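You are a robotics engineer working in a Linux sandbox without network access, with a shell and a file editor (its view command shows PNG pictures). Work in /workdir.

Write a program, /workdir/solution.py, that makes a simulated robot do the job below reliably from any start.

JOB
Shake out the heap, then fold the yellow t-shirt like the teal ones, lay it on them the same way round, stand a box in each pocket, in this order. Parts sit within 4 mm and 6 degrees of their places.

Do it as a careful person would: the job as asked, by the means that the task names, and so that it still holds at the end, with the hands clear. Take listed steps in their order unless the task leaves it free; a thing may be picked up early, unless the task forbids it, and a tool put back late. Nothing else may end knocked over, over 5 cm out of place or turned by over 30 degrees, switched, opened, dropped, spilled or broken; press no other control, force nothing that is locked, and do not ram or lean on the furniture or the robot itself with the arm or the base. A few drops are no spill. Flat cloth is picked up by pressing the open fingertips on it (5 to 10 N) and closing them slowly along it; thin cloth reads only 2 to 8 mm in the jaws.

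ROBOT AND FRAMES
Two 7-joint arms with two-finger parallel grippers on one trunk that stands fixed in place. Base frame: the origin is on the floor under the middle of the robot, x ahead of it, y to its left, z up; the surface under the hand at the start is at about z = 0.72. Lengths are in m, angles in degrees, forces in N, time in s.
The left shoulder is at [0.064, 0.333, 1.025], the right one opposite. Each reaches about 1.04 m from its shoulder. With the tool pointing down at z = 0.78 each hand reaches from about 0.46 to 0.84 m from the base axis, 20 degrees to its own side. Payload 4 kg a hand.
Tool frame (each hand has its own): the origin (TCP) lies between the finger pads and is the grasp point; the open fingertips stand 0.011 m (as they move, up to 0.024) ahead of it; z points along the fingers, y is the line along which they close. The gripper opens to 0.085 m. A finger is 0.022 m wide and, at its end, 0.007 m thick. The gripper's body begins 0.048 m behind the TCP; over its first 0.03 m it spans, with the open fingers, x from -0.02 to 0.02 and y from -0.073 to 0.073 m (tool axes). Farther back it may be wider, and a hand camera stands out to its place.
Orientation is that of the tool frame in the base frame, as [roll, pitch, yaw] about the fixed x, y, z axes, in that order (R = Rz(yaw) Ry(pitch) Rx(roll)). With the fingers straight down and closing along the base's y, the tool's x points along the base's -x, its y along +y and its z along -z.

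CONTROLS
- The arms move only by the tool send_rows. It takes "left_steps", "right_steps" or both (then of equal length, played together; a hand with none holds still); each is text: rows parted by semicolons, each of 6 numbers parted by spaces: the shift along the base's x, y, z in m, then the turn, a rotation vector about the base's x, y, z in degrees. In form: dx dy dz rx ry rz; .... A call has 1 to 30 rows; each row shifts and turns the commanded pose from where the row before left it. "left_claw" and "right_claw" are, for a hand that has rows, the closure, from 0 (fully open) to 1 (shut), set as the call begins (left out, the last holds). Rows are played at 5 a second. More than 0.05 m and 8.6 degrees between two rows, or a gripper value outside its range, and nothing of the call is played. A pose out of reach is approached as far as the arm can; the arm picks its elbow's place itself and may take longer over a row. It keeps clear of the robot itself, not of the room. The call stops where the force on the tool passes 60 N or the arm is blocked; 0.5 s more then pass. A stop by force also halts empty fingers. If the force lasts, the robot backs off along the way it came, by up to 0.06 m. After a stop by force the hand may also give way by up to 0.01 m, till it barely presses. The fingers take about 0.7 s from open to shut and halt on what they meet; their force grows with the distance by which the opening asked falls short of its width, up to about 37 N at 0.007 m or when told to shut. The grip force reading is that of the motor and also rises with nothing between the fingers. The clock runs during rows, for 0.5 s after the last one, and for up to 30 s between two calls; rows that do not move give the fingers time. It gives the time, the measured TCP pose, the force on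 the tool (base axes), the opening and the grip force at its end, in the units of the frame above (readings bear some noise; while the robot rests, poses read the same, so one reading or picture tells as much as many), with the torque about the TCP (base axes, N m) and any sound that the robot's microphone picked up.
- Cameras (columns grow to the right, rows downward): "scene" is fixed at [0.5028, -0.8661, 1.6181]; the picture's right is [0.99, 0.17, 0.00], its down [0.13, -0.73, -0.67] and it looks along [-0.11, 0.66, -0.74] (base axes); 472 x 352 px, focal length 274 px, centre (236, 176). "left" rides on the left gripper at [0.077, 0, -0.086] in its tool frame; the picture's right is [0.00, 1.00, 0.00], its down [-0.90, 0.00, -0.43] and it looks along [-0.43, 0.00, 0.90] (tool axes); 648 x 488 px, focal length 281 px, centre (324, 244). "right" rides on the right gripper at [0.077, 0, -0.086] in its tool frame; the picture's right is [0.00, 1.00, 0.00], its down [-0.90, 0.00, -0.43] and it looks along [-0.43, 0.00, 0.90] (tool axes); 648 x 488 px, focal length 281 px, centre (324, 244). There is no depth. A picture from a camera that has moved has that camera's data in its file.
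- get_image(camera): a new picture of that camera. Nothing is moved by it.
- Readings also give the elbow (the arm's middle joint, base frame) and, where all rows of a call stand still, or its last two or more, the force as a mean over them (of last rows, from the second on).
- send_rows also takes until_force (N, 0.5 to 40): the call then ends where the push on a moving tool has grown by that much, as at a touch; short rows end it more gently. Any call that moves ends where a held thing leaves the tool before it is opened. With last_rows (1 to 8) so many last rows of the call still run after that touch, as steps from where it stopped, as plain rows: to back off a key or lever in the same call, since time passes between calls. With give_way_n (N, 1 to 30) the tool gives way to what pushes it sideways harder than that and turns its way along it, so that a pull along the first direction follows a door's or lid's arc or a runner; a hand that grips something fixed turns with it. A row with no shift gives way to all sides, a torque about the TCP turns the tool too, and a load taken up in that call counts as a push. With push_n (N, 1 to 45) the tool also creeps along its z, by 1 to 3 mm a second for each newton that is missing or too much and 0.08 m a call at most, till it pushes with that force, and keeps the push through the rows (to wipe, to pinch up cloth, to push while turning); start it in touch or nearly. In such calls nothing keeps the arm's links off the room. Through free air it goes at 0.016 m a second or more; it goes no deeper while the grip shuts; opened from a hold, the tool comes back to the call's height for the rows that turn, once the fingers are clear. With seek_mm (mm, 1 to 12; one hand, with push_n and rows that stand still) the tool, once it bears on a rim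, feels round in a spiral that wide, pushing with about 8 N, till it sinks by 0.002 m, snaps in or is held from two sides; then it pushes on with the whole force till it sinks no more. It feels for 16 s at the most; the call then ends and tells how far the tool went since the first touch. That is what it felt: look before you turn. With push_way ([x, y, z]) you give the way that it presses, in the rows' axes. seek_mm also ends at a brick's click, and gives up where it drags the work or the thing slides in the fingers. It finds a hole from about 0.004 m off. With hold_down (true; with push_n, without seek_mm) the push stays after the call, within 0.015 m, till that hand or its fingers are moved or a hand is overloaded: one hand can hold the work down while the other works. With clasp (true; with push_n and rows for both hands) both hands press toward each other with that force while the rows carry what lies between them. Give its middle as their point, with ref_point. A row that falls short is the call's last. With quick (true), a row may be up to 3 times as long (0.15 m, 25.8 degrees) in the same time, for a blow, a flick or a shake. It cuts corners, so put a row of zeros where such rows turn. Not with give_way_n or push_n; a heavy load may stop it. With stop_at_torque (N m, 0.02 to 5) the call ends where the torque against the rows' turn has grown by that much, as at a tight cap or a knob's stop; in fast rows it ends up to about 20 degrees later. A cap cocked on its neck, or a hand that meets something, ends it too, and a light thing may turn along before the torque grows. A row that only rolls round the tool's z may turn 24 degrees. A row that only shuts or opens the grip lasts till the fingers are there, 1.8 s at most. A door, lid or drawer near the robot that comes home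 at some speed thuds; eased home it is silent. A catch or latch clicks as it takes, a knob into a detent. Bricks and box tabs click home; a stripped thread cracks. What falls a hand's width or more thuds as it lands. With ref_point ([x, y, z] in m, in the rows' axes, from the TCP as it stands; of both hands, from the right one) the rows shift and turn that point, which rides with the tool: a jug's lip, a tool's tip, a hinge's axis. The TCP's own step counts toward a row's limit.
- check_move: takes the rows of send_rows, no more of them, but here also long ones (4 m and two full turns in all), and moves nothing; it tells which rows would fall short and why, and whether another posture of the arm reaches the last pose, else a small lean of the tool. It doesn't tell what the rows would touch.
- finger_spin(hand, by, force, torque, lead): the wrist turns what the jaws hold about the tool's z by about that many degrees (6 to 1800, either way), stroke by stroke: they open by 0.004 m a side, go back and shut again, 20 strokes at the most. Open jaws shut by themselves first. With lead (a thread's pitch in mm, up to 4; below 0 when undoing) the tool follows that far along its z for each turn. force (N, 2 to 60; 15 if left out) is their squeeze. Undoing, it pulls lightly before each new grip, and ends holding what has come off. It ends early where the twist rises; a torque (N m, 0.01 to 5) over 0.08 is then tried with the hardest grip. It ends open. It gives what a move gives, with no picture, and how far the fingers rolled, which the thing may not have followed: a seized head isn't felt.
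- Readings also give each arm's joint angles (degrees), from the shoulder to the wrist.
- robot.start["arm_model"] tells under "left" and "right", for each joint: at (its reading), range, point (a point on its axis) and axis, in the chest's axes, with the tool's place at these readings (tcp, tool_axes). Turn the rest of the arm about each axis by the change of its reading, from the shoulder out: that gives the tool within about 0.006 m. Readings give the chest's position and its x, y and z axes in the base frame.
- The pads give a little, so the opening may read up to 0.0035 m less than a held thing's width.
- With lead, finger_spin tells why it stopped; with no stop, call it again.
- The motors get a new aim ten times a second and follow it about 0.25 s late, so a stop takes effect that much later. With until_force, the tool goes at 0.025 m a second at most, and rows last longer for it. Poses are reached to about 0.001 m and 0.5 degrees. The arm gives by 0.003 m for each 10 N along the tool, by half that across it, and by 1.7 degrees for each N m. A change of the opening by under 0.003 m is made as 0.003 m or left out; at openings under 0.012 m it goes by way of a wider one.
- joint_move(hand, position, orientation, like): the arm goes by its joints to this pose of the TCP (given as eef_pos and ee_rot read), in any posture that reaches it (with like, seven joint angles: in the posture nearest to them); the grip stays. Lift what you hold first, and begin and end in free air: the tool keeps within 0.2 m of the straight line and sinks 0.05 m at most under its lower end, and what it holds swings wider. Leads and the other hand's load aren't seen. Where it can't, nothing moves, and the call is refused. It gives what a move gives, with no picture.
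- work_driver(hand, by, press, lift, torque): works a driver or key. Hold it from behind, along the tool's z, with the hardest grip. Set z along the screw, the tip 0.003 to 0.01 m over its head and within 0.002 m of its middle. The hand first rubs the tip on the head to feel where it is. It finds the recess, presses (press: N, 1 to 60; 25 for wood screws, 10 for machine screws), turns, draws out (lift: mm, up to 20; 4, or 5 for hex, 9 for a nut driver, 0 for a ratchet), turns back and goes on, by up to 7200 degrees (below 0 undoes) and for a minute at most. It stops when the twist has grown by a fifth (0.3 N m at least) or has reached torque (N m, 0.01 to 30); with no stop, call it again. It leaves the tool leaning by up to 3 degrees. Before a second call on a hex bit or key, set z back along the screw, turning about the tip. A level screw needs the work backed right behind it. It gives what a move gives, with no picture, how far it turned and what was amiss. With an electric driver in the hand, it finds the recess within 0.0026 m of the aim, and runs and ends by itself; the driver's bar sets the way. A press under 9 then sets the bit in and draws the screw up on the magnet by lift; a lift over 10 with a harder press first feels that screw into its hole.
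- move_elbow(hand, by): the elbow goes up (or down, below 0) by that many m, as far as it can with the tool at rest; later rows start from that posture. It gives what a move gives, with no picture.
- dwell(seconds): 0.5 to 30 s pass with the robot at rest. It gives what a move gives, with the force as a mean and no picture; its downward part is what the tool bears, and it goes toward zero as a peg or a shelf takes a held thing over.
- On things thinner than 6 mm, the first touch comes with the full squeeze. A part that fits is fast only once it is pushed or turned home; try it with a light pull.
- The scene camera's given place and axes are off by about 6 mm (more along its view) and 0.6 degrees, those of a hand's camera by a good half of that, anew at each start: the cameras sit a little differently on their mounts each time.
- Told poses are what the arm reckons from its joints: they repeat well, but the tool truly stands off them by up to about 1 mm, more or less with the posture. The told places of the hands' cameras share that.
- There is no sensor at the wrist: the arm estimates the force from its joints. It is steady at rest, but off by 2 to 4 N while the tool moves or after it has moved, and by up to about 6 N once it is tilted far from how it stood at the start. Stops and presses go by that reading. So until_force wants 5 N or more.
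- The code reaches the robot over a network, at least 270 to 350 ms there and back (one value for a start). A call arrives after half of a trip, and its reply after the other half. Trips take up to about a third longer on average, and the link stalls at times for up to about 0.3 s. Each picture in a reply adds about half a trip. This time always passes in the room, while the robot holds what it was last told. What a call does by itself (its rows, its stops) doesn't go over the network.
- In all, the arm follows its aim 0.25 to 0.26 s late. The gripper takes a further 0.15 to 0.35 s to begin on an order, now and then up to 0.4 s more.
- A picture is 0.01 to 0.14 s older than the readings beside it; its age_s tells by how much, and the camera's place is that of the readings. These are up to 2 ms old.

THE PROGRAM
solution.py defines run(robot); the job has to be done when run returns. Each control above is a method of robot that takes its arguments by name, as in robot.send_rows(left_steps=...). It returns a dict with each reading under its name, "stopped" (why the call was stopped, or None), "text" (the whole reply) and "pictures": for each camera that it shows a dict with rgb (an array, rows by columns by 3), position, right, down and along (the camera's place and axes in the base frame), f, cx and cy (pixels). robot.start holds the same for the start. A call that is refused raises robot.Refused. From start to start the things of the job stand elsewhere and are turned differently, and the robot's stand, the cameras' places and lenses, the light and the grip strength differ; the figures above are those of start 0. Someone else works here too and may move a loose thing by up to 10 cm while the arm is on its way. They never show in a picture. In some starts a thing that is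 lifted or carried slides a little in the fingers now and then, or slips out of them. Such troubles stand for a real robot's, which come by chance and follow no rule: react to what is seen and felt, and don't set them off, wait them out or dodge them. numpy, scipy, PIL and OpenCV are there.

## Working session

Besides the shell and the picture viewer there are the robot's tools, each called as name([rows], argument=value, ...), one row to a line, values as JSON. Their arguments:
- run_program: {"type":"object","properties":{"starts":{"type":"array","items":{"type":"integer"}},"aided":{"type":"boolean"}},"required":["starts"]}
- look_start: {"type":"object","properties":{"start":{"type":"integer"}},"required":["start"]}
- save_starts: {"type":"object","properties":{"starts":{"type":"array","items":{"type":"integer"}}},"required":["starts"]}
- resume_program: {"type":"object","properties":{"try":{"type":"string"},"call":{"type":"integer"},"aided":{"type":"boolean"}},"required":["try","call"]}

Start 0 reads:
time: 0.0
left_eef_pos: [0.3731, -0.0469, 1.0236]
left_ee_rot: [180.0, 0.0, -180.0]
left_wrist_force: [0.0, 0.0, 0.0]
left_wrist_torque: [0.0, 0.0, 0.0]
left_finger_gap: 0.0851
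left_grip_force: 0.1
left_joint angles: [53.1, 25.8, 4.8, 77.2, -2.1, 77.2, 131.7]
left_elbow: [0.174, 0.1869, 1.4032]
right_eef_pos: [0.5359, -0.5281, 0.9904]
right_ee_rot: [-180.0, 0.0, 180.0]
right_wrist_force: [0.0, 0.0, 0.0]
right_wrist_torque: [0.0, 0.0, 0.0]
right_finger_gap: 0.0851
right_grip_force: 0.1
right_joint angles: [-2.5, 32.8, 35.1, 76.6, -18.7, 76.3, -142.4]
right_elbow: [0.291, -0.3469, 1.3758]
chest position: [0.0001, 0.0001, 1.0248]
chest axes: [[1.0, -0.0002, 0.0], [0.0002, 1.0, 0.0], [0.0, 0.0, 1.0]]
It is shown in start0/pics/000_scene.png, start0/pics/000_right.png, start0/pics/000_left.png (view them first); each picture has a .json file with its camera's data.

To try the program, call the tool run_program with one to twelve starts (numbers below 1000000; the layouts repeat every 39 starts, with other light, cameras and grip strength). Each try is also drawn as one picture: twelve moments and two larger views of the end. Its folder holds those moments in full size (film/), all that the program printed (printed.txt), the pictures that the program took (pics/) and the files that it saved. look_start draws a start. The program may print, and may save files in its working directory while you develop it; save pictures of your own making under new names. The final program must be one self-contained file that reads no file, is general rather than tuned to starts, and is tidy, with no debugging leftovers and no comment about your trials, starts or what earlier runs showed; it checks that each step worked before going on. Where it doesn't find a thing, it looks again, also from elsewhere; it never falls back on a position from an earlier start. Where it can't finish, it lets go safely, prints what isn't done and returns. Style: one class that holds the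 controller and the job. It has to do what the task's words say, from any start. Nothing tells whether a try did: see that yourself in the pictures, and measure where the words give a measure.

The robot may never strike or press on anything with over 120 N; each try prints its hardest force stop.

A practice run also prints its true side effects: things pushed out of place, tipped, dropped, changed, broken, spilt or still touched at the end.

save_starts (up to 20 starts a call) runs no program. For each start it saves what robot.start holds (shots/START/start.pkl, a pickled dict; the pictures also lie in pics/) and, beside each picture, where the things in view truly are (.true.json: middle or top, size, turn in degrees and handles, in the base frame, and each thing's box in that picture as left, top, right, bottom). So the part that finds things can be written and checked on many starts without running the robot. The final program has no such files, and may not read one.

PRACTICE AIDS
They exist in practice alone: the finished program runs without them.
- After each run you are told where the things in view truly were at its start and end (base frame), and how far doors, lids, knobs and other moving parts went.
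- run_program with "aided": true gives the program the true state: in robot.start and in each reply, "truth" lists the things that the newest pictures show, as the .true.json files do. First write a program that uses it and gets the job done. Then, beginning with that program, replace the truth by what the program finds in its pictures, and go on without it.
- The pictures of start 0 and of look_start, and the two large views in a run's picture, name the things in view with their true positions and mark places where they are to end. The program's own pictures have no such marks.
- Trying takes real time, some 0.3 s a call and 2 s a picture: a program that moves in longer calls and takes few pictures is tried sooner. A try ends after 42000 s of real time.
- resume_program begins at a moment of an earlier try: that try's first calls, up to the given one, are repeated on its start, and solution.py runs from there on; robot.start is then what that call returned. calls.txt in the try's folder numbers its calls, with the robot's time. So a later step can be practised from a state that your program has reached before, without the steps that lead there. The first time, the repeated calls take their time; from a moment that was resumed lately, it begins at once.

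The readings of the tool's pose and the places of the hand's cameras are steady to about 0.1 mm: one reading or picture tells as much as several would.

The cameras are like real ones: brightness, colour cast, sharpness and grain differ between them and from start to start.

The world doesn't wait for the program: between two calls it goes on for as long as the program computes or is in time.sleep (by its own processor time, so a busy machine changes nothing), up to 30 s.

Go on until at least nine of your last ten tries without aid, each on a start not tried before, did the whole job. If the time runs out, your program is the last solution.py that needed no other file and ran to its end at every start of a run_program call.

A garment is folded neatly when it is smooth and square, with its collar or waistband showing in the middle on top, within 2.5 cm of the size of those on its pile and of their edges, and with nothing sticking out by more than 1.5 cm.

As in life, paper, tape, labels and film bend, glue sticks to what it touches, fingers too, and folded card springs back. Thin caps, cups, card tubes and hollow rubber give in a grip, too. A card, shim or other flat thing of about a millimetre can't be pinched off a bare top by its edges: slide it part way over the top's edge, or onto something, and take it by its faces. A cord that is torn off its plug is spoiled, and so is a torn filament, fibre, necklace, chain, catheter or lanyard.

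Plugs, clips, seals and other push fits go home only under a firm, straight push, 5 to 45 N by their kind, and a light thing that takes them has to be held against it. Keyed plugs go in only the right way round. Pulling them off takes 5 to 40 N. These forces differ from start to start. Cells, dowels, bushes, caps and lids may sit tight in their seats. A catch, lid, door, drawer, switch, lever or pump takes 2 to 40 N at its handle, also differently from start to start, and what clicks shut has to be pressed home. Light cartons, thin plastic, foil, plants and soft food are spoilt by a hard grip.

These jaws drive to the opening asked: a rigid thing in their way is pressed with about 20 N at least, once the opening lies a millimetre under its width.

```bash
cd /workdir; ls -laR . | head -50; cat start0/pics/*.json; nproc; free -g; python3 -c "import cv2, scipy, numpy; print(cv2.__version__, scipy.__version__, numpy.__version__)"; pip list 2>/dev/null
```

```text
.:
total 16
drwxr-xr-x  4 agent agent 4096 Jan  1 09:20 .
drwxr-xr-x 22 root  root  4096 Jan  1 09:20 ..
drwxr-xr-x  2 agent agent 4096 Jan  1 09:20 pics
drwxr-xr-x  3 agent agent 4096 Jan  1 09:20 start0

./pics:
total 8
drwxr-xr-x 2 agent agent 4096 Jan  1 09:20 .
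drwxr-xr-x 4 agent agent 4096 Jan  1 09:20 ..

./start0:
total 12
drwxr-xr-x 3 agent agent 4096 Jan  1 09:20 .
drwxr-xr-x 4 agent agent 4096 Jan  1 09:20 ..
drwxr-xr-x 2 agent agent 4096 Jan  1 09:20 pics

./start0/pics:
total 1140
drwxr-xr-x 2 agent agent   4096 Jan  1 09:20 .
drwxr-xr-x 3 agent agent   4096 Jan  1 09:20 ..
-rw-r--r-- 1 agent agent    195 Jan  1  1970 000_left.json
-rw-r--r-- 1 agent agent 401259 Jan  1  1970 000_left.png
-rw-r--r-- 1 agent agent    194 Jan  1  1970 000_right.json
-rw-r--r-- 1 agent agent 468652 Jan  1  1970 000_right.png
-rw-r--r-- 1 agent agent    198 Jan  1  1970 000_scene.json
-rw-r--r-- 1 agent agent 272306 Jan  1  1970 000_scene.png
{"position": [0.296, -0.0467, 1.1102], "right": [0.0009, 1.0, 0.0012], "down": [0.9034, -0.0014, 0.4288], "along": [0.4288, 0.0008, -0.9034], "f": 281.1, "cx": 324.0, "cy": 244.0, "age_s": 0.104}{"position": [0.4589, -0.5287, 1.0751], "right": [0.0009, 1.0, 0.0006], "down": [0.903, -0.0011, 0.4297], "along": [0.4297, 0.0002, -0.903], "f": 281.1, "cx": 324.0, "cy": 244.0, "age_s": 0.117}{"position": [0.5028, -0.8661, 1.6181], "right": [0.9856, 0.1689, 0.0], "down": [0.1252, -0.7306, -0.6712], "along": [-0.1134, 0.6616, -0.7413], "f": 274.3, "cx": 236.0, "cy": 176.0, "age_s": 0.104}2
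               total        used        free      shared  buff/cache   available
Mem:               3           0           3           0           0           3
Swap:              0           0           0
4.12.0 1.16.1 2.3.5
```

View /workdir/start0/pics/000_scene.png

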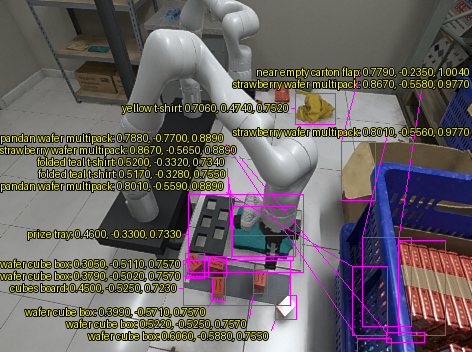

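View /workdir/start0/pics/000_right.png

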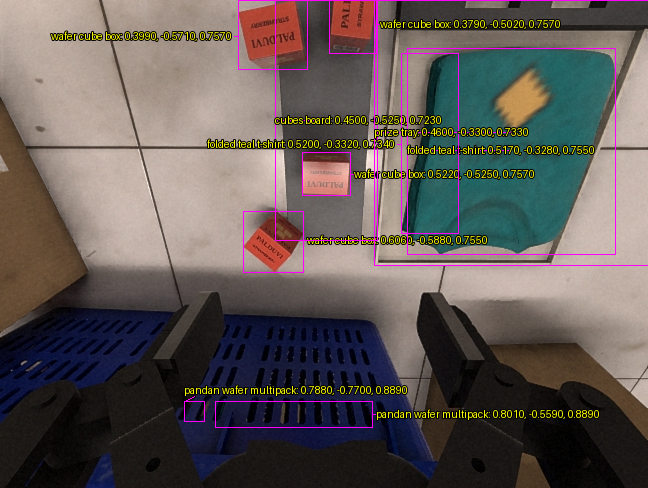

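View /workdir/start0/pics/000_left.png

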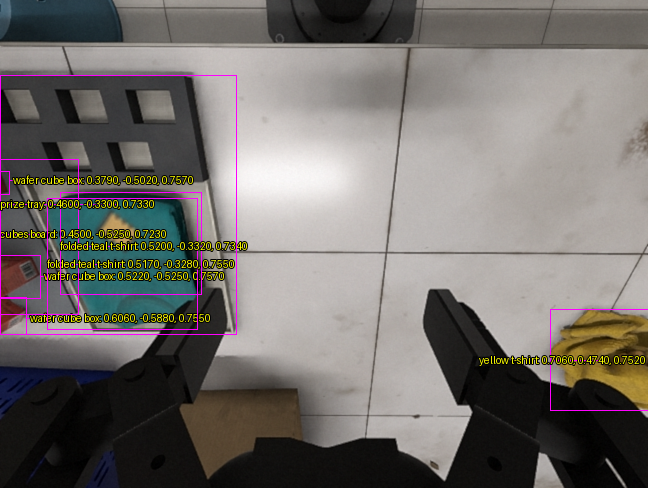

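save_starts(starts=[0,1,2,3,4,5,6,7,8,9,10,11,12,13,14,15,16,17,18,19])

```text
shots/0: start.pkl, pics/000_scene.true.json, pics/000_right.true.json, pics/000_left.true.json
shots/1: start.pkl, pics/000_scene.true.json, pics/000_right.true.json, pics/000_left.true.json
shots/2: start.pkl, pics/000_scene.true.json, pics/000_right.true.json, pics/000_left.true.json
shots/3: start.pkl, pics/000_scene.true.json, pics/000_right.true.json, pics/000_left.true.json
shots/4: start.pkl, pics/000_scene.true.json, pics/000_right.true.json, pics/000_left.true.json
shots/5: start.pkl, pics/000_scene.true.json, pics/000_right.true.json, pics/000_left.true.json
shots/6: start.pkl, pics/000_scene.true.json, pics/000_right.true.json, pics/000_left.true.json
shots/7: start.pkl, pics/000_scene.true.json, pics/000_right.true.json, pics/000_left.true.json
shots/8: start.pkl, pics/000_scene.true.json, pics/000_right.true.json, pics/000_left.true.json
shots/9: start.pkl, pics/000_scene.true.json, pics/000_right.true.json, pics/000_left.true.json
shots/10: start.pkl, pics/000_scene.true.json, pics/000_right.true.json, pics/000_left.true.json
shots/11: start.pkl, pics/000_scene.true.json, pics/000_right.true.json, pics/000_left.true.json
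shots/12: start.pkl, pics/000_scene.true.json, pics/000_right.true.json, pics/000_left.true.json
shots/13: start.pkl, pics/000_scene.true.json, pics/000_right.true.json, pics/000_left.true.json
shots/14: start.pkl, pics/000_scene.true.json, pics/000_right.true.json, pics/000_left.true.json
shots/15: start.pkl, pics/000_scene.true.json, pics/000_right.true.json, pics/000_left.true.json
shots/16: start.pkl, pics/000_scene.true.json, pics/000_right.true.json, pics/000_left.true.json
shots/17: start.pkl, pics/000_scene.true.json, pics/000_right.true.json, pics/000_left.true.json
shots/18: start.pkl, pics/000_scene.true.json, pics/000_right.true.json, pics/000_left.true.json
shots/19: start.pkl, pics/000_scene.true.json, pics/000_right.true.json, pics/000_left.true.json
```

look_start(start=1)

```text
time: 0.0
left_eef_pos: [0.3763, 0.01, 0.9855]
left_ee_rot: [180.0, 0.0, -180.0]
left_wrist_force: [0.0, 0.0, 0.0]
left_wrist_torque: [0.0, 0.0, 0.0]
left_finger_gap: 0.0852
left_grip_force: 0.0
left_joint angles: [42.2, 22.3, -4.2, 90.1, 1.7, 67.6, 133.2]
left_elbow: [0.1821, 0.2271, 1.4139]
right_eef_pos: [0.4449, -0.4417, 1.0484]
right_ee_rot: [-180.0, 0.0, 180.0]
right_wrist_force: [0.0, 0.0, 0.0]
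right_wrist_torque: [0.0, 0.0, 0.0]
right_finger_gap: 0.0852
right_grip_force: 0.0
right_joint angles: [25.5, 17.6, 56.6, 92.3, -15.0, 78.1, -147.1]
right_elbow: [0.1829, -0.2801, 1.424]
chest position: [0.0, 0.0001, 1.0248]
chest axes: [[1.0, 0.0, 0.0], [0.0, 1.0, 0.0], [0.0, 0.0, 1.0]]
pictures: runs/002_start1/pics/000_scene.png, runs/002_start1/pics/000_right.png, runs/002_start1/pics/000_left.png
```

save_starts(starts=[20,21,22,23,24,25,26,27,28,29,30,31,32,33,34,35,36,37,38])

```text
shots/20: start.pkl, pics/000_scene.true.json, pics/000_right.true.json, pics/000_left.true.json
shots/21: start.pkl, pics/000_scene.true.json, pics/000_right.true.json, pics/000_left.true.json
shots/22: start.pkl, pics/000_scene.true.json, pics/000_right.true.json, pics/000_left.true.json
shots/23: start.pkl, pics/000_scene.true.json, pics/000_right.true.json, pics/000_left.true.json
shots/24: start.pkl, pics/000_scene.true.json, pics/000_right.true.json, pics/000_left.true.json
shots/25: start.pkl, pics/000_scene.true.json, pics/000_right.true.json, pics/000_left.true.json
shots/26: start.pkl, pics/000_scene.true.json, pics/000_right.true.json, pics/000_left.true.json
shots/27: start.pkl, pics/000_scene.true.json, pics/000_right.true.json, pics/000_left.true.json
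shots/28: start.pkl, pics/000_scene.true.json, pics/000_right.true.json, pics/000_left.true.json
shots/29: start.pkl, pics/000_scene.true.json, pics/000_right.true.json, pics/000_left.true.json
shots/30: start.pkl, pics/000_scene.true.json, pics/000_right.true.json, pics/000_left.true.json
shots/31: start.pkl, pics/000_scene.true.json, pics/000_right.true.json, pics/000_left.true.json
shots/32: start.pkl, pics/000_scene.true.json, pics/000_right.true.json, pics/000_left.true.json
shots/33: start.pkl, pics/000_scene.true.json, pics/000_right.true.json, pics/000_left.true.json
shots/34: start.pkl, pics/000_scene.true.json, pics/000_right.true.json, pics/000_left.true.json
shots/35: start.pkl, pics/000_scene.true.json, pics/000_right.true.json, pics/000_left.true.json
shots/36: start.pkl, pics/000_scene.true.json, pics/000_right.true.json, pics/000_left.true.json
shots/37: start.pkl, pics/000_scene.true.json, pics/000_right.true.json, pics/000_left.true.json
shots/38: start.pkl, pics/000_scene.true.json, pics/000_right.true.json, pics/000_left.true.json
```

```bash
cd /workdir; ls shots/0 shots/0/pics; for c in scene left right; do cat shots/0/pics/000_$c.true.json; echo; done; python3 -c "
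import pickle
d=pickle.load(open('shots/0/start.pkl','rb'))
for k,v in d.items():
    if k=='pictures':
        for c,p in v.items(): print(c,{a:(b if a!='rgb' else b.shape) for a,b in p.items()})
    else: print(k,repr(v))
"
```

```text
shots/0:
pics
start.pkl

shots/0/pics:
000_left.json
000_left.png
000_left.true.json
000_right.json
000_right.png
000_right.true.json
000_scene.json
000_scene.png
000_scene.true.json
{"time_s": 0.0, "things": [{"name": "yellow t-shirt", "centre": [0.706, 0.474, 0.752], "corners": [[0.825, 0.519, 0.728], [0.753, 0.572, 0.722], [0.605, 0.405, 0.723], [0.653, 0.374, 0.724]], "top_z": 0.831, "own_corners": [[0.708, 0.395, 0.721], [0.702, 0.467, 0.721], [0.806, 0.521, 0.721], [0.627, 0.421, 0.721]], "lies_open": 0.21, "neck": [0.731, 0.558, 0.725], "box": [295, 93, 335, 124]}, {"name": "wafer cube box", "centre": [0.305, -0.511, 0.757], "size": [0.048, 0.034, 0.062], "yaw": -38.0, "tilt": 0, "foot_top_z": [0.726, 0.788], "box": [185, 253, 204, 278]}, {"name": "wafer cube box", "centre": [0.399, -0.571, 0.757], "size": [0.048, 0.034, 0.062], "yaw": -81.0, "tilt": 0, "foot_top_z": [0.726, 0.788], "box": [212, 277, 225, 300]}, {"name": "wafer cube box", "centre": [0.379, -0.502, 0.757], "size": [0.048, 0.034, 0.062], "yaw": 174.0, "tilt": 0, "foot_top_z": [0.726, 0.788], "box": [208, 256, 226, 277]}, {"name": "wafer cube box", "centre": [0.522, -0.525, 0.757], "size": [0.048, 0.034, 0.062], "yaw": -92.0, "tilt": 0, "foot_top_z": [0.726, 0.788], "box": [253, 269, 267, 293]}, {"name": "wafer cube box", "centre": [0.606, -0.588, 0.755], "size": [0.048, 0.034, 0.062], "yaw": 49.0, "tilt": 9, "foot_top_z": [0.72, 0.791], "box": [275, 295, 296, 319]}, {"name": "strawberry wafer multipack", "centre": [0.801, -0.556, 0.977], "size": [0.187, 0.065, 0.088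], "yaw": 87.0, "tilt": 0, "foot_top_z": [0.933, 1.021], "box": [362, 237, 411, 326]}, {"name": "cubes board", "centre": [0.45, -0.525, 0.723], "size": [0.1, 0.34, 0.006], "yaw": -90.0, "tilt": 0, "foot_top_z": [0.72, 0.726], "box": [183, 260, 290, 305]}, {"name": "pandan wafer multipack", "centre": [0.801, -0.559, 0.889], "size": [0.187, 0.065, 0.088], "yaw": 87.0, "tilt": 0, "foot_top_z": [0.845, 0.933], "box": [352, 266, 387, 335]}, {"name": "folded teal t-shirt", "centre": [0.517, -0.328, 0.755], "size": [0.189, 0.229, 0.021], "yaw": -90.0, "tilt": 0, "foot_top_z": [0.745, 0.766], "box": [232, 206, 295, 256]}, {"name": "folded teal t-shirt", "centre": [0.52, -0.332, 0.734], "size": [0.189, 0.229, 0.021], "yaw": -90.0, "tilt": 0, "foot_top_z": [0.722, 0.746], "box": [231, 235, 293, 260]}, {"name": "strawberry wafer multipack", "centre": [0.867, -0.558, 0.977], "size": [0.187, 0.065, 0.088], "yaw": 87.0, "tilt": 0, "foot_top_z": [0.933, 1.021], "box": [398, 240, 445, 335]}, {"name": "strawberry wafer multipack", "centre": [0.867, -0.565, 0.889], "size": [0.187, 0.065, 0.088], "yaw": 87.0, "tilt": 0, "foot_top_z": [0.845, 0.933], "box": [386, 332, 424, 342]}, {"name": "prize tray", "centre": [0.46, -0.33, 0.733], "size": [0.25, 0.39, 0.026], "yaw": -90.0, "tilt": 0, "foot_top_z": [0.72, 0.746], "box": [188, 194, 303, 272]}, {"name": "pandan wafer multipack", "centre": [0.788, -0.77, 0.889], "size": [0.187, 0.065, 0.088], "yaw": 87.0, "tilt": 0, "foot_top_z": [0.845, 0.933], "box": [357, 338, 391, 352]}, {"name": "near empty carton flap", "centre": [0.779, -0.235, 1.004], "handles": [[0.746, -0.22, 0.983]], "moves": "turns", "axis": [0.03, -1.0, 0.0], "pivot": [0.816, -0.218, 1.024], "now": 212.0, "shut_open": [0.0, 190.0], "box": [341, 141, 375, 200]}]}
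{"time_s": 0.0, "things": [{"name": "yellow t-shirt", "centre": [0.706, 0.474, 0.752], "corners": [[0.825, 0.519, 0.728], [0.753, 0.572, 0.722], [0.605, 0.405, 0.723], [0.653, 0.374, 0.724]], "top_z": 0.831, "own_corners": [[0.708, 0.395, 0.721], [0.702, 0.467, 0.721], [0.806, 0.521, 0.721], [0.627, 0.421, 0.721]], "lies_open": 0.21, "neck": [0.731, 0.558, 0.725], "box": [550, 309, 648, 410]}, {"name": "wafer cube box", "centre": [0.305, -0.511, 0.757], "size": [0.048, 0.034, 0.062], "yaw": -38.0, "tilt": 0, "foot_top_z": [0.726, 0.788]}, {"name": "wafer cube box", "centre": [0.399, -0.571, 0.757], "size": [0.048, 0.034, 0.062], "yaw": -81.0, "tilt": 0, "foot_top_z": [0.726, 0.788]}, {"name": "wafer cube box", "centre": [0.379, -0.502, 0.757], "size": [0.048, 0.034, 0.062], "yaw": 174.0, "tilt": 0, "foot_top_z": [0.726, 0.788], "box": [0, 171, 9, 194]}, {"name": "wafer cube box", "centre": [0.522, -0.525, 0.757], "size": [0.048, 0.034, 0.062], "yaw": -92.0, "tilt": 0, "foot_top_z": [0.726, 0.788], "box": [0, 255, 40, 298]}, {"name": "wafer cube box", "centre": [0.606, -0.588, 0.755], "size": [0.048, 0.034, 0.062], "yaw": 49.0, "tilt": 9, "foot_top_z": [0.72, 0.791], "box": [0, 297, 26, 334]}, {"name": "strawberry wafer multipack", "centre": [0.801, -0.556, 0.977], "size": [0.187, 0.065, 0.088], "yaw": 87.0, "tilt": 0, "foot_top_z": [0.933, 1.021]}, {"name": "cubes board", "centre": [0.45, -0.525, 0.723], "size": [0.1, 0.34, 0.006], "yaw": -90.0, "tilt": 0, "foot_top_z": [0.72, 0.726], "box": [0, 159, 78, 314]}, {"name": "pandan wafer multipack", "centre": [0.801, -0.559, 0.889], "size": [0.187, 0.065, 0.088], "yaw": 87.0, "tilt": 0, "foot_top_z": [0.845, 0.933]}, {"name": "folded teal t-shirt", "centre": [0.517, -0.328, 0.755], "size": [0.189, 0.229, 0.021], "yaw": -90.0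, "tilt": 0, "foot_top_z": [0.745, 0.766], "box": [47, 198, 197, 329]}, {"name": "folded teal t-shirt", "centre": [0.52, -0.332, 0.734], "size": [0.189, 0.229, 0.021], "yaw": -90.0, "tilt": 0, "foot_top_z": [0.722, 0.746], "box": [60, 192, 201, 294]}, {"name": "strawberry wafer multipack", "centre": [0.867, -0.558, 0.977], "size": [0.187, 0.065, 0.088], "yaw": 87.0, "tilt": 0, "foot_top_z": [0.933, 1.021]}, {"name": "strawberry wafer multipack", "centre": [0.867, -0.565, 0.889], "size": [0.187, 0.065, 0.088], "yaw": 87.0, "tilt": 0, "foot_top_z": [0.845, 0.933]}, {"name": "prize tray", "centre": [0.46, -0.33, 0.733], "size": [0.25, 0.39, 0.026], "yaw": -90.0, "tilt": 0, "foot_top_z": [0.72, 0.746], "box": [0, 75, 236, 334]}, {"name": "pandan wafer multipack", "centre": [0.788, -0.77, 0.889], "size": [0.187, 0.065, 0.088], "yaw": 87.0, "tilt": 0, "foot_top_z": [0.845, 0.933]}, {"name": "near empty carton flap", "centre": [0.779, -0.235, 1.004], "handles": [[0.746, -0.22, 0.983]], "moves": "turns", "axis": [0.03, -1.0, 0.0], "pivot": [0.816, -0.218, 1.024], "now": 212.0, "shut_open": [0.0, 190.0]}]}
{"time_s": 0.0, "things": [{"name": "yellow t-shirt", "centre": [0.706, 0.474, 0.752], "corners": [[0.825, 0.519, 0.728], [0.753, 0.572, 0.722], [0.605, 0.405, 0.723], [0.653, 0.374, 0.724]], "top_z": 0.831, "own_corners": [[0.708, 0.395, 0.721], [0.702, 0.467, 0.721], [0.806, 0.521, 0.721], [0.627, 0.421, 0.721]], "lies_open": 0.21, "neck": [0.731, 0.558, 0.725]}, {"name": "wafer cube box", "centre": [0.305, -0.511, 0.757], "size": [0.048, 0.034, 0.062], "yaw": -38.0, "tilt": 0, "foot_top_z": [0.726, 0.788]}, {"name": "wafer cube box", "centre": [0.399, -0.571, 0.757], "size": [0.048, 0.034, 0.062], "yaw": -81.0, "tilt": 0, "foot_top_z": [0.726, 0.788], "box": [238, 0, 307, 69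]}, {"name": "wafer cube box", "centre": [0.379, -0.502, 0.757], "size": [0.048, 0.034, 0.062], "yaw": 174.0, "tilt": 0, "foot_top_z": [0.726, 0.788], "box": [329, 0, 376, 53]}, {"name": "wafer cube box", "centre": [0.522, -0.525, 0.757], "size": [0.048, 0.034, 0.062], "yaw": -92.0, "tilt": 0, "foot_top_z": [0.726, 0.788], "box": [302, 152, 350, 195]}, {"name": "wafer cube box", "centre": [0.606, -0.588, 0.755], "size": [0.048, 0.034, 0.062], "yaw": 49.0, "tilt": 9, "foot_top_z": [0.72, 0.791], "box": [243, 211, 303, 272]}, {"name": "strawberry wafer multipack", "centre": [0.801, -0.556, 0.977], "size": [0.187, 0.065, 0.088], "yaw": 87.0, "tilt": 0, "foot_top_z": [0.933, 1.021]}, {"name": "cubes board", "centre": [0.45, -0.525, 0.723], "size": [0.1, 0.34, 0.006], "yaw": -90.0, "tilt": 0, "foot_top_z": [0.72, 0.726], "box": [275, 0, 377, 240]}, {"name": "pandan wafer multipack", "centre": [0.801, -0.559, 0.889], "size": [0.187, 0.065, 0.088], "yaw": 87.0, "tilt": 0, "foot_top_z": [0.845, 0.933], "box": [215, 401, 372, 427]}, {"name": "folded teal t-shirt", "centre": [0.517, -0.328, 0.755], "size": [0.189, 0.229, 0.021], "yaw": -90.0, "tilt": 0, "foot_top_z": [0.745, 0.766], "box": [407, 48, 615, 254]}, {"name": "folded teal t-shirt", "centre": [0.52, -0.332, 0.734], "size": [0.189, 0.229, 0.021], "yaw": -90.0, "tilt": 0, "foot_top_z": [0.722, 0.746], "box": [401, 53, 458, 233]}, {"name": "strawberry wafer multipack", "centre": [0.867, -0.558, 0.977], "size": [0.187, 0.065, 0.088], "yaw": 87.0, "tilt": 0, "foot_top_z": [0.933, 1.021]}, {"name": "strawberry wafer multipack", "centre": [0.867, -0.565, 0.889], "size": [0.187, 0.065, 0.088], "yaw": 87.0, "tilt": 0, "foot_top_z": [0.845, 0.933]}, {"name": "prize tray", "centre": [0.46, -0.33, 0.733], "size": [0.25, 0.39, 0.026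], "yaw": -90.0, "tilt": 0, "foot_top_z": [0.72, 0.746], "box": [374, 0, 648, 265]}, {"name": "pandan wafer multipack", "centre": [0.788, -0.77, 0.889], "size": [0.187, 0.065, 0.088], "yaw": 87.0, "tilt": 0, "foot_top_z": [0.845, 0.933], "box": [184, 401, 204, 421]}, {"name": "near empty carton flap", "centre": [0.779, -0.235, 1.004], "handles": [[0.746, -0.22, 0.983]], "moves": "turns", "axis": [0.03, -1.0, 0.0], "pivot": [0.816, -0.218, 1.024], "now": 212.0, "shut_open": [0.0, 190.0]}]}
stopped None
text 'time: 0.0\nleft_eef_pos: [0.3731, -0.0469, 1.0236]\nleft_ee_rot: [180.0, 0.0, -180.0]\nleft_wrist_force: [0.0, 0.0, 0.0]\nleft_wrist_torque: [0.0, 0.0, 0.0]\nleft_finger_gap: 0.0851\nleft_grip_force: 0.1\nleft_joint angles: [53.1, 25.8, 4.8, 77.2, -2.1, 77.2, 131.7]\nleft_elbow: [0.174, 0.1869, 1.4032]\nright_eef_pos: [0.5359, -0.5281, 0.9904]\nright_ee_rot: [-180.0, 0.0, 180.0]\nright_wrist_force: [0.0, 0.0, 0.0]\nright_wrist_torque: [0.0, 0.0, 0.0]\nright_finger_gap: 0.0851\nright_grip_force: 0.1\nright_joint angles: [-2.5, 32.8, 35.1, 76.6, -18.7, 76.3, -142.4]\nright_elbow: [0.291, -0.3469, 1.3758]\nchest position: [0.0001, 0.0001, 1.0248]\nchest axes: [[1.0, -0.0002, 0.0], [0.0002, 1.0, 0.0], [0.0, 0.0, 1.0]]'
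time 0.0
left_eef_pos [0.3731, -0.0469, 1.0236]
left_ee_rot [180.0, 0.0, -180.0]
left_wrist_force [0.0, 0.0, 0.0]
left_wrist_torque [0.0, 0.0, 0.0]
left_finger_gap 0.0851
left_grip_force 0.1
left_joint angles [53.1, 25.8, 4.8, 77.2, -2.1, 77.2, 131.7]
left_elbow [0.174, 0.1869, 1.4032]
right_eef_pos [0.5359, -0.5281, 0.9904]
right_ee_rot [-180.0, 0.0, 180.0]
right_wrist_force [0.0, 0.0, 0.0]
right_wrist_torque [0.0, 0.0, 0.0]
right_finger_gap 0.0851
right_grip_force 0.1
right_joint angles [-2.5, 32.8, 35.1, 76.6, -18.7, 76.3, -142.4]
right_elbow [0.291, -0.3469, 1.3758]
chest position [0.0001, 0.0001, 1.0248]
chest axes [[1.0, -0.0002, 0.0], [0.0002, 1.0, 0.0], [0.0, 0.0, 1.0]]
scene {'position': array([ 0.5028, -0.8661,  1.6181]), 'right': array([0.9856, 0.1689, 0.    ]), 'down': array([ 0.1252, -0.7306, -0.6712]), 'along': array([-0.1134,  0.6616, -0.7413]), 'f': 274.3, 'cx': 236.0, 'cy': 176.0, 'age_s': 0.104, 'rgb': (352, 472, 3)}
right {'position': array([ 0.4589, -0.5287,  1.0751]), 'right': array([9.e-04, 1.e+00, 6.e-04]), 'down': array([ 0.903 , -0.0011,  0.4297]), 'along': array([ 4.297e-01,  2.000e-04, -9.030e-01]), 'f': 281.1, 'cx': 324.0, 'cy': 244.0, 'age_s': 0.117, 'rgb': (488, 648, 3)}
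left {'position': array([ 0.296 , -0.0467,  1.1102]), 'right': array([9.0e-04, 1.0e+00, 1.2e-03]), 'down': array([ 0.9034, -0.0014,  0.4288]), 'along': array([ 4.288e-01,  8.000e-04, -9.034e-01]), 'f': 281.1, 'cx': 324.0, 'cy': 244.0, 'age_s': 0.104, 'rgb': (488, 648, 3)}
arm_model {'left': {'at': [53.11, 25.77, 4.8, 77.17, -2.14, 77.15, 131.7], 'range': [[-175.0, 175.0], [-126.0, 126.0], [-175.0, 175.0], [2.0, 145.0], [-175.0, 175.0], [-117.0, 117.0], [-175.0, 175.0]], 'point': [[0.06, 0.33, -0.1284], [0.0643, 0.3332, 0.0], [0.1243, 0.2639, 0.1895], [0.1744, 0.1865, 0.3787], [0.3048, 0.0306, 0.3321], [0.3733, -0.0466, 0.3085], [0.3732, -0.0467, 0.141]], 'axis': [[0.0, 0.0, -1.0], [0.7998, 0.6003, 0.0], [0.261, -0.3477, 0.9005], [0.7518, 0.6584, 0.0364], [0.6484, -0.728, -0.2225], [0.7467, 0.6651, -0.0001], [-0.0002, 0.0, -1.0]], 'slides': [False, False, False, False, False, False, False], 'tcp': [0.3731, -0.0467, -0.001], 'tool_axes': [[-1.0, 0.0002, 0.0002], [0.0002, 1.0, 0.0], [-0.0002, 0.0, -1.0]]}, 'right': {'at': [-2.54, 32.82, 35.06, 76.61, -18.69, 76.26, -142.37], 'range': [[-175.0, 175.0], [-126.0, 126.0], [-175.0, 175.0], [2.0, 145.0], [-175.0, 175.0], [-117.0, 117.0], [-175.0, 175.0]], 'point': [[0.06, -0.33, -0.1284], [0.0598, -0.3354, 0.0], [0.1734, -0.3468, 0.1768], [0.2906, -0.3468, 0.3516], [0.4542, -0.4654, 0.3002], [0.5358, -0.5281, 0.2751], [0.536, -0.528, 0.1077]], 'axis': [[0.0, 0.0, 1.0], [0.0443, 0.999, 0.0], [-0.5414, 0.024, -0.8404], [0.5186, 0.7964, -0.3113], [-0.7692, 0.5935, 0.237], [0.6109, 0.7917, 0.0001], [-0.0005, 0.0003, 1.0]], 'slides': [False, False, False, False, False, False, False], 'tcp': [0.5361, -0.5281, -0.0344], 'tool_axes': [[-1.0, 0.0004, -0.0005], [0.0004, 1.0, -0.0003], [0.0005, -0.0003, -1.0]]}}
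```

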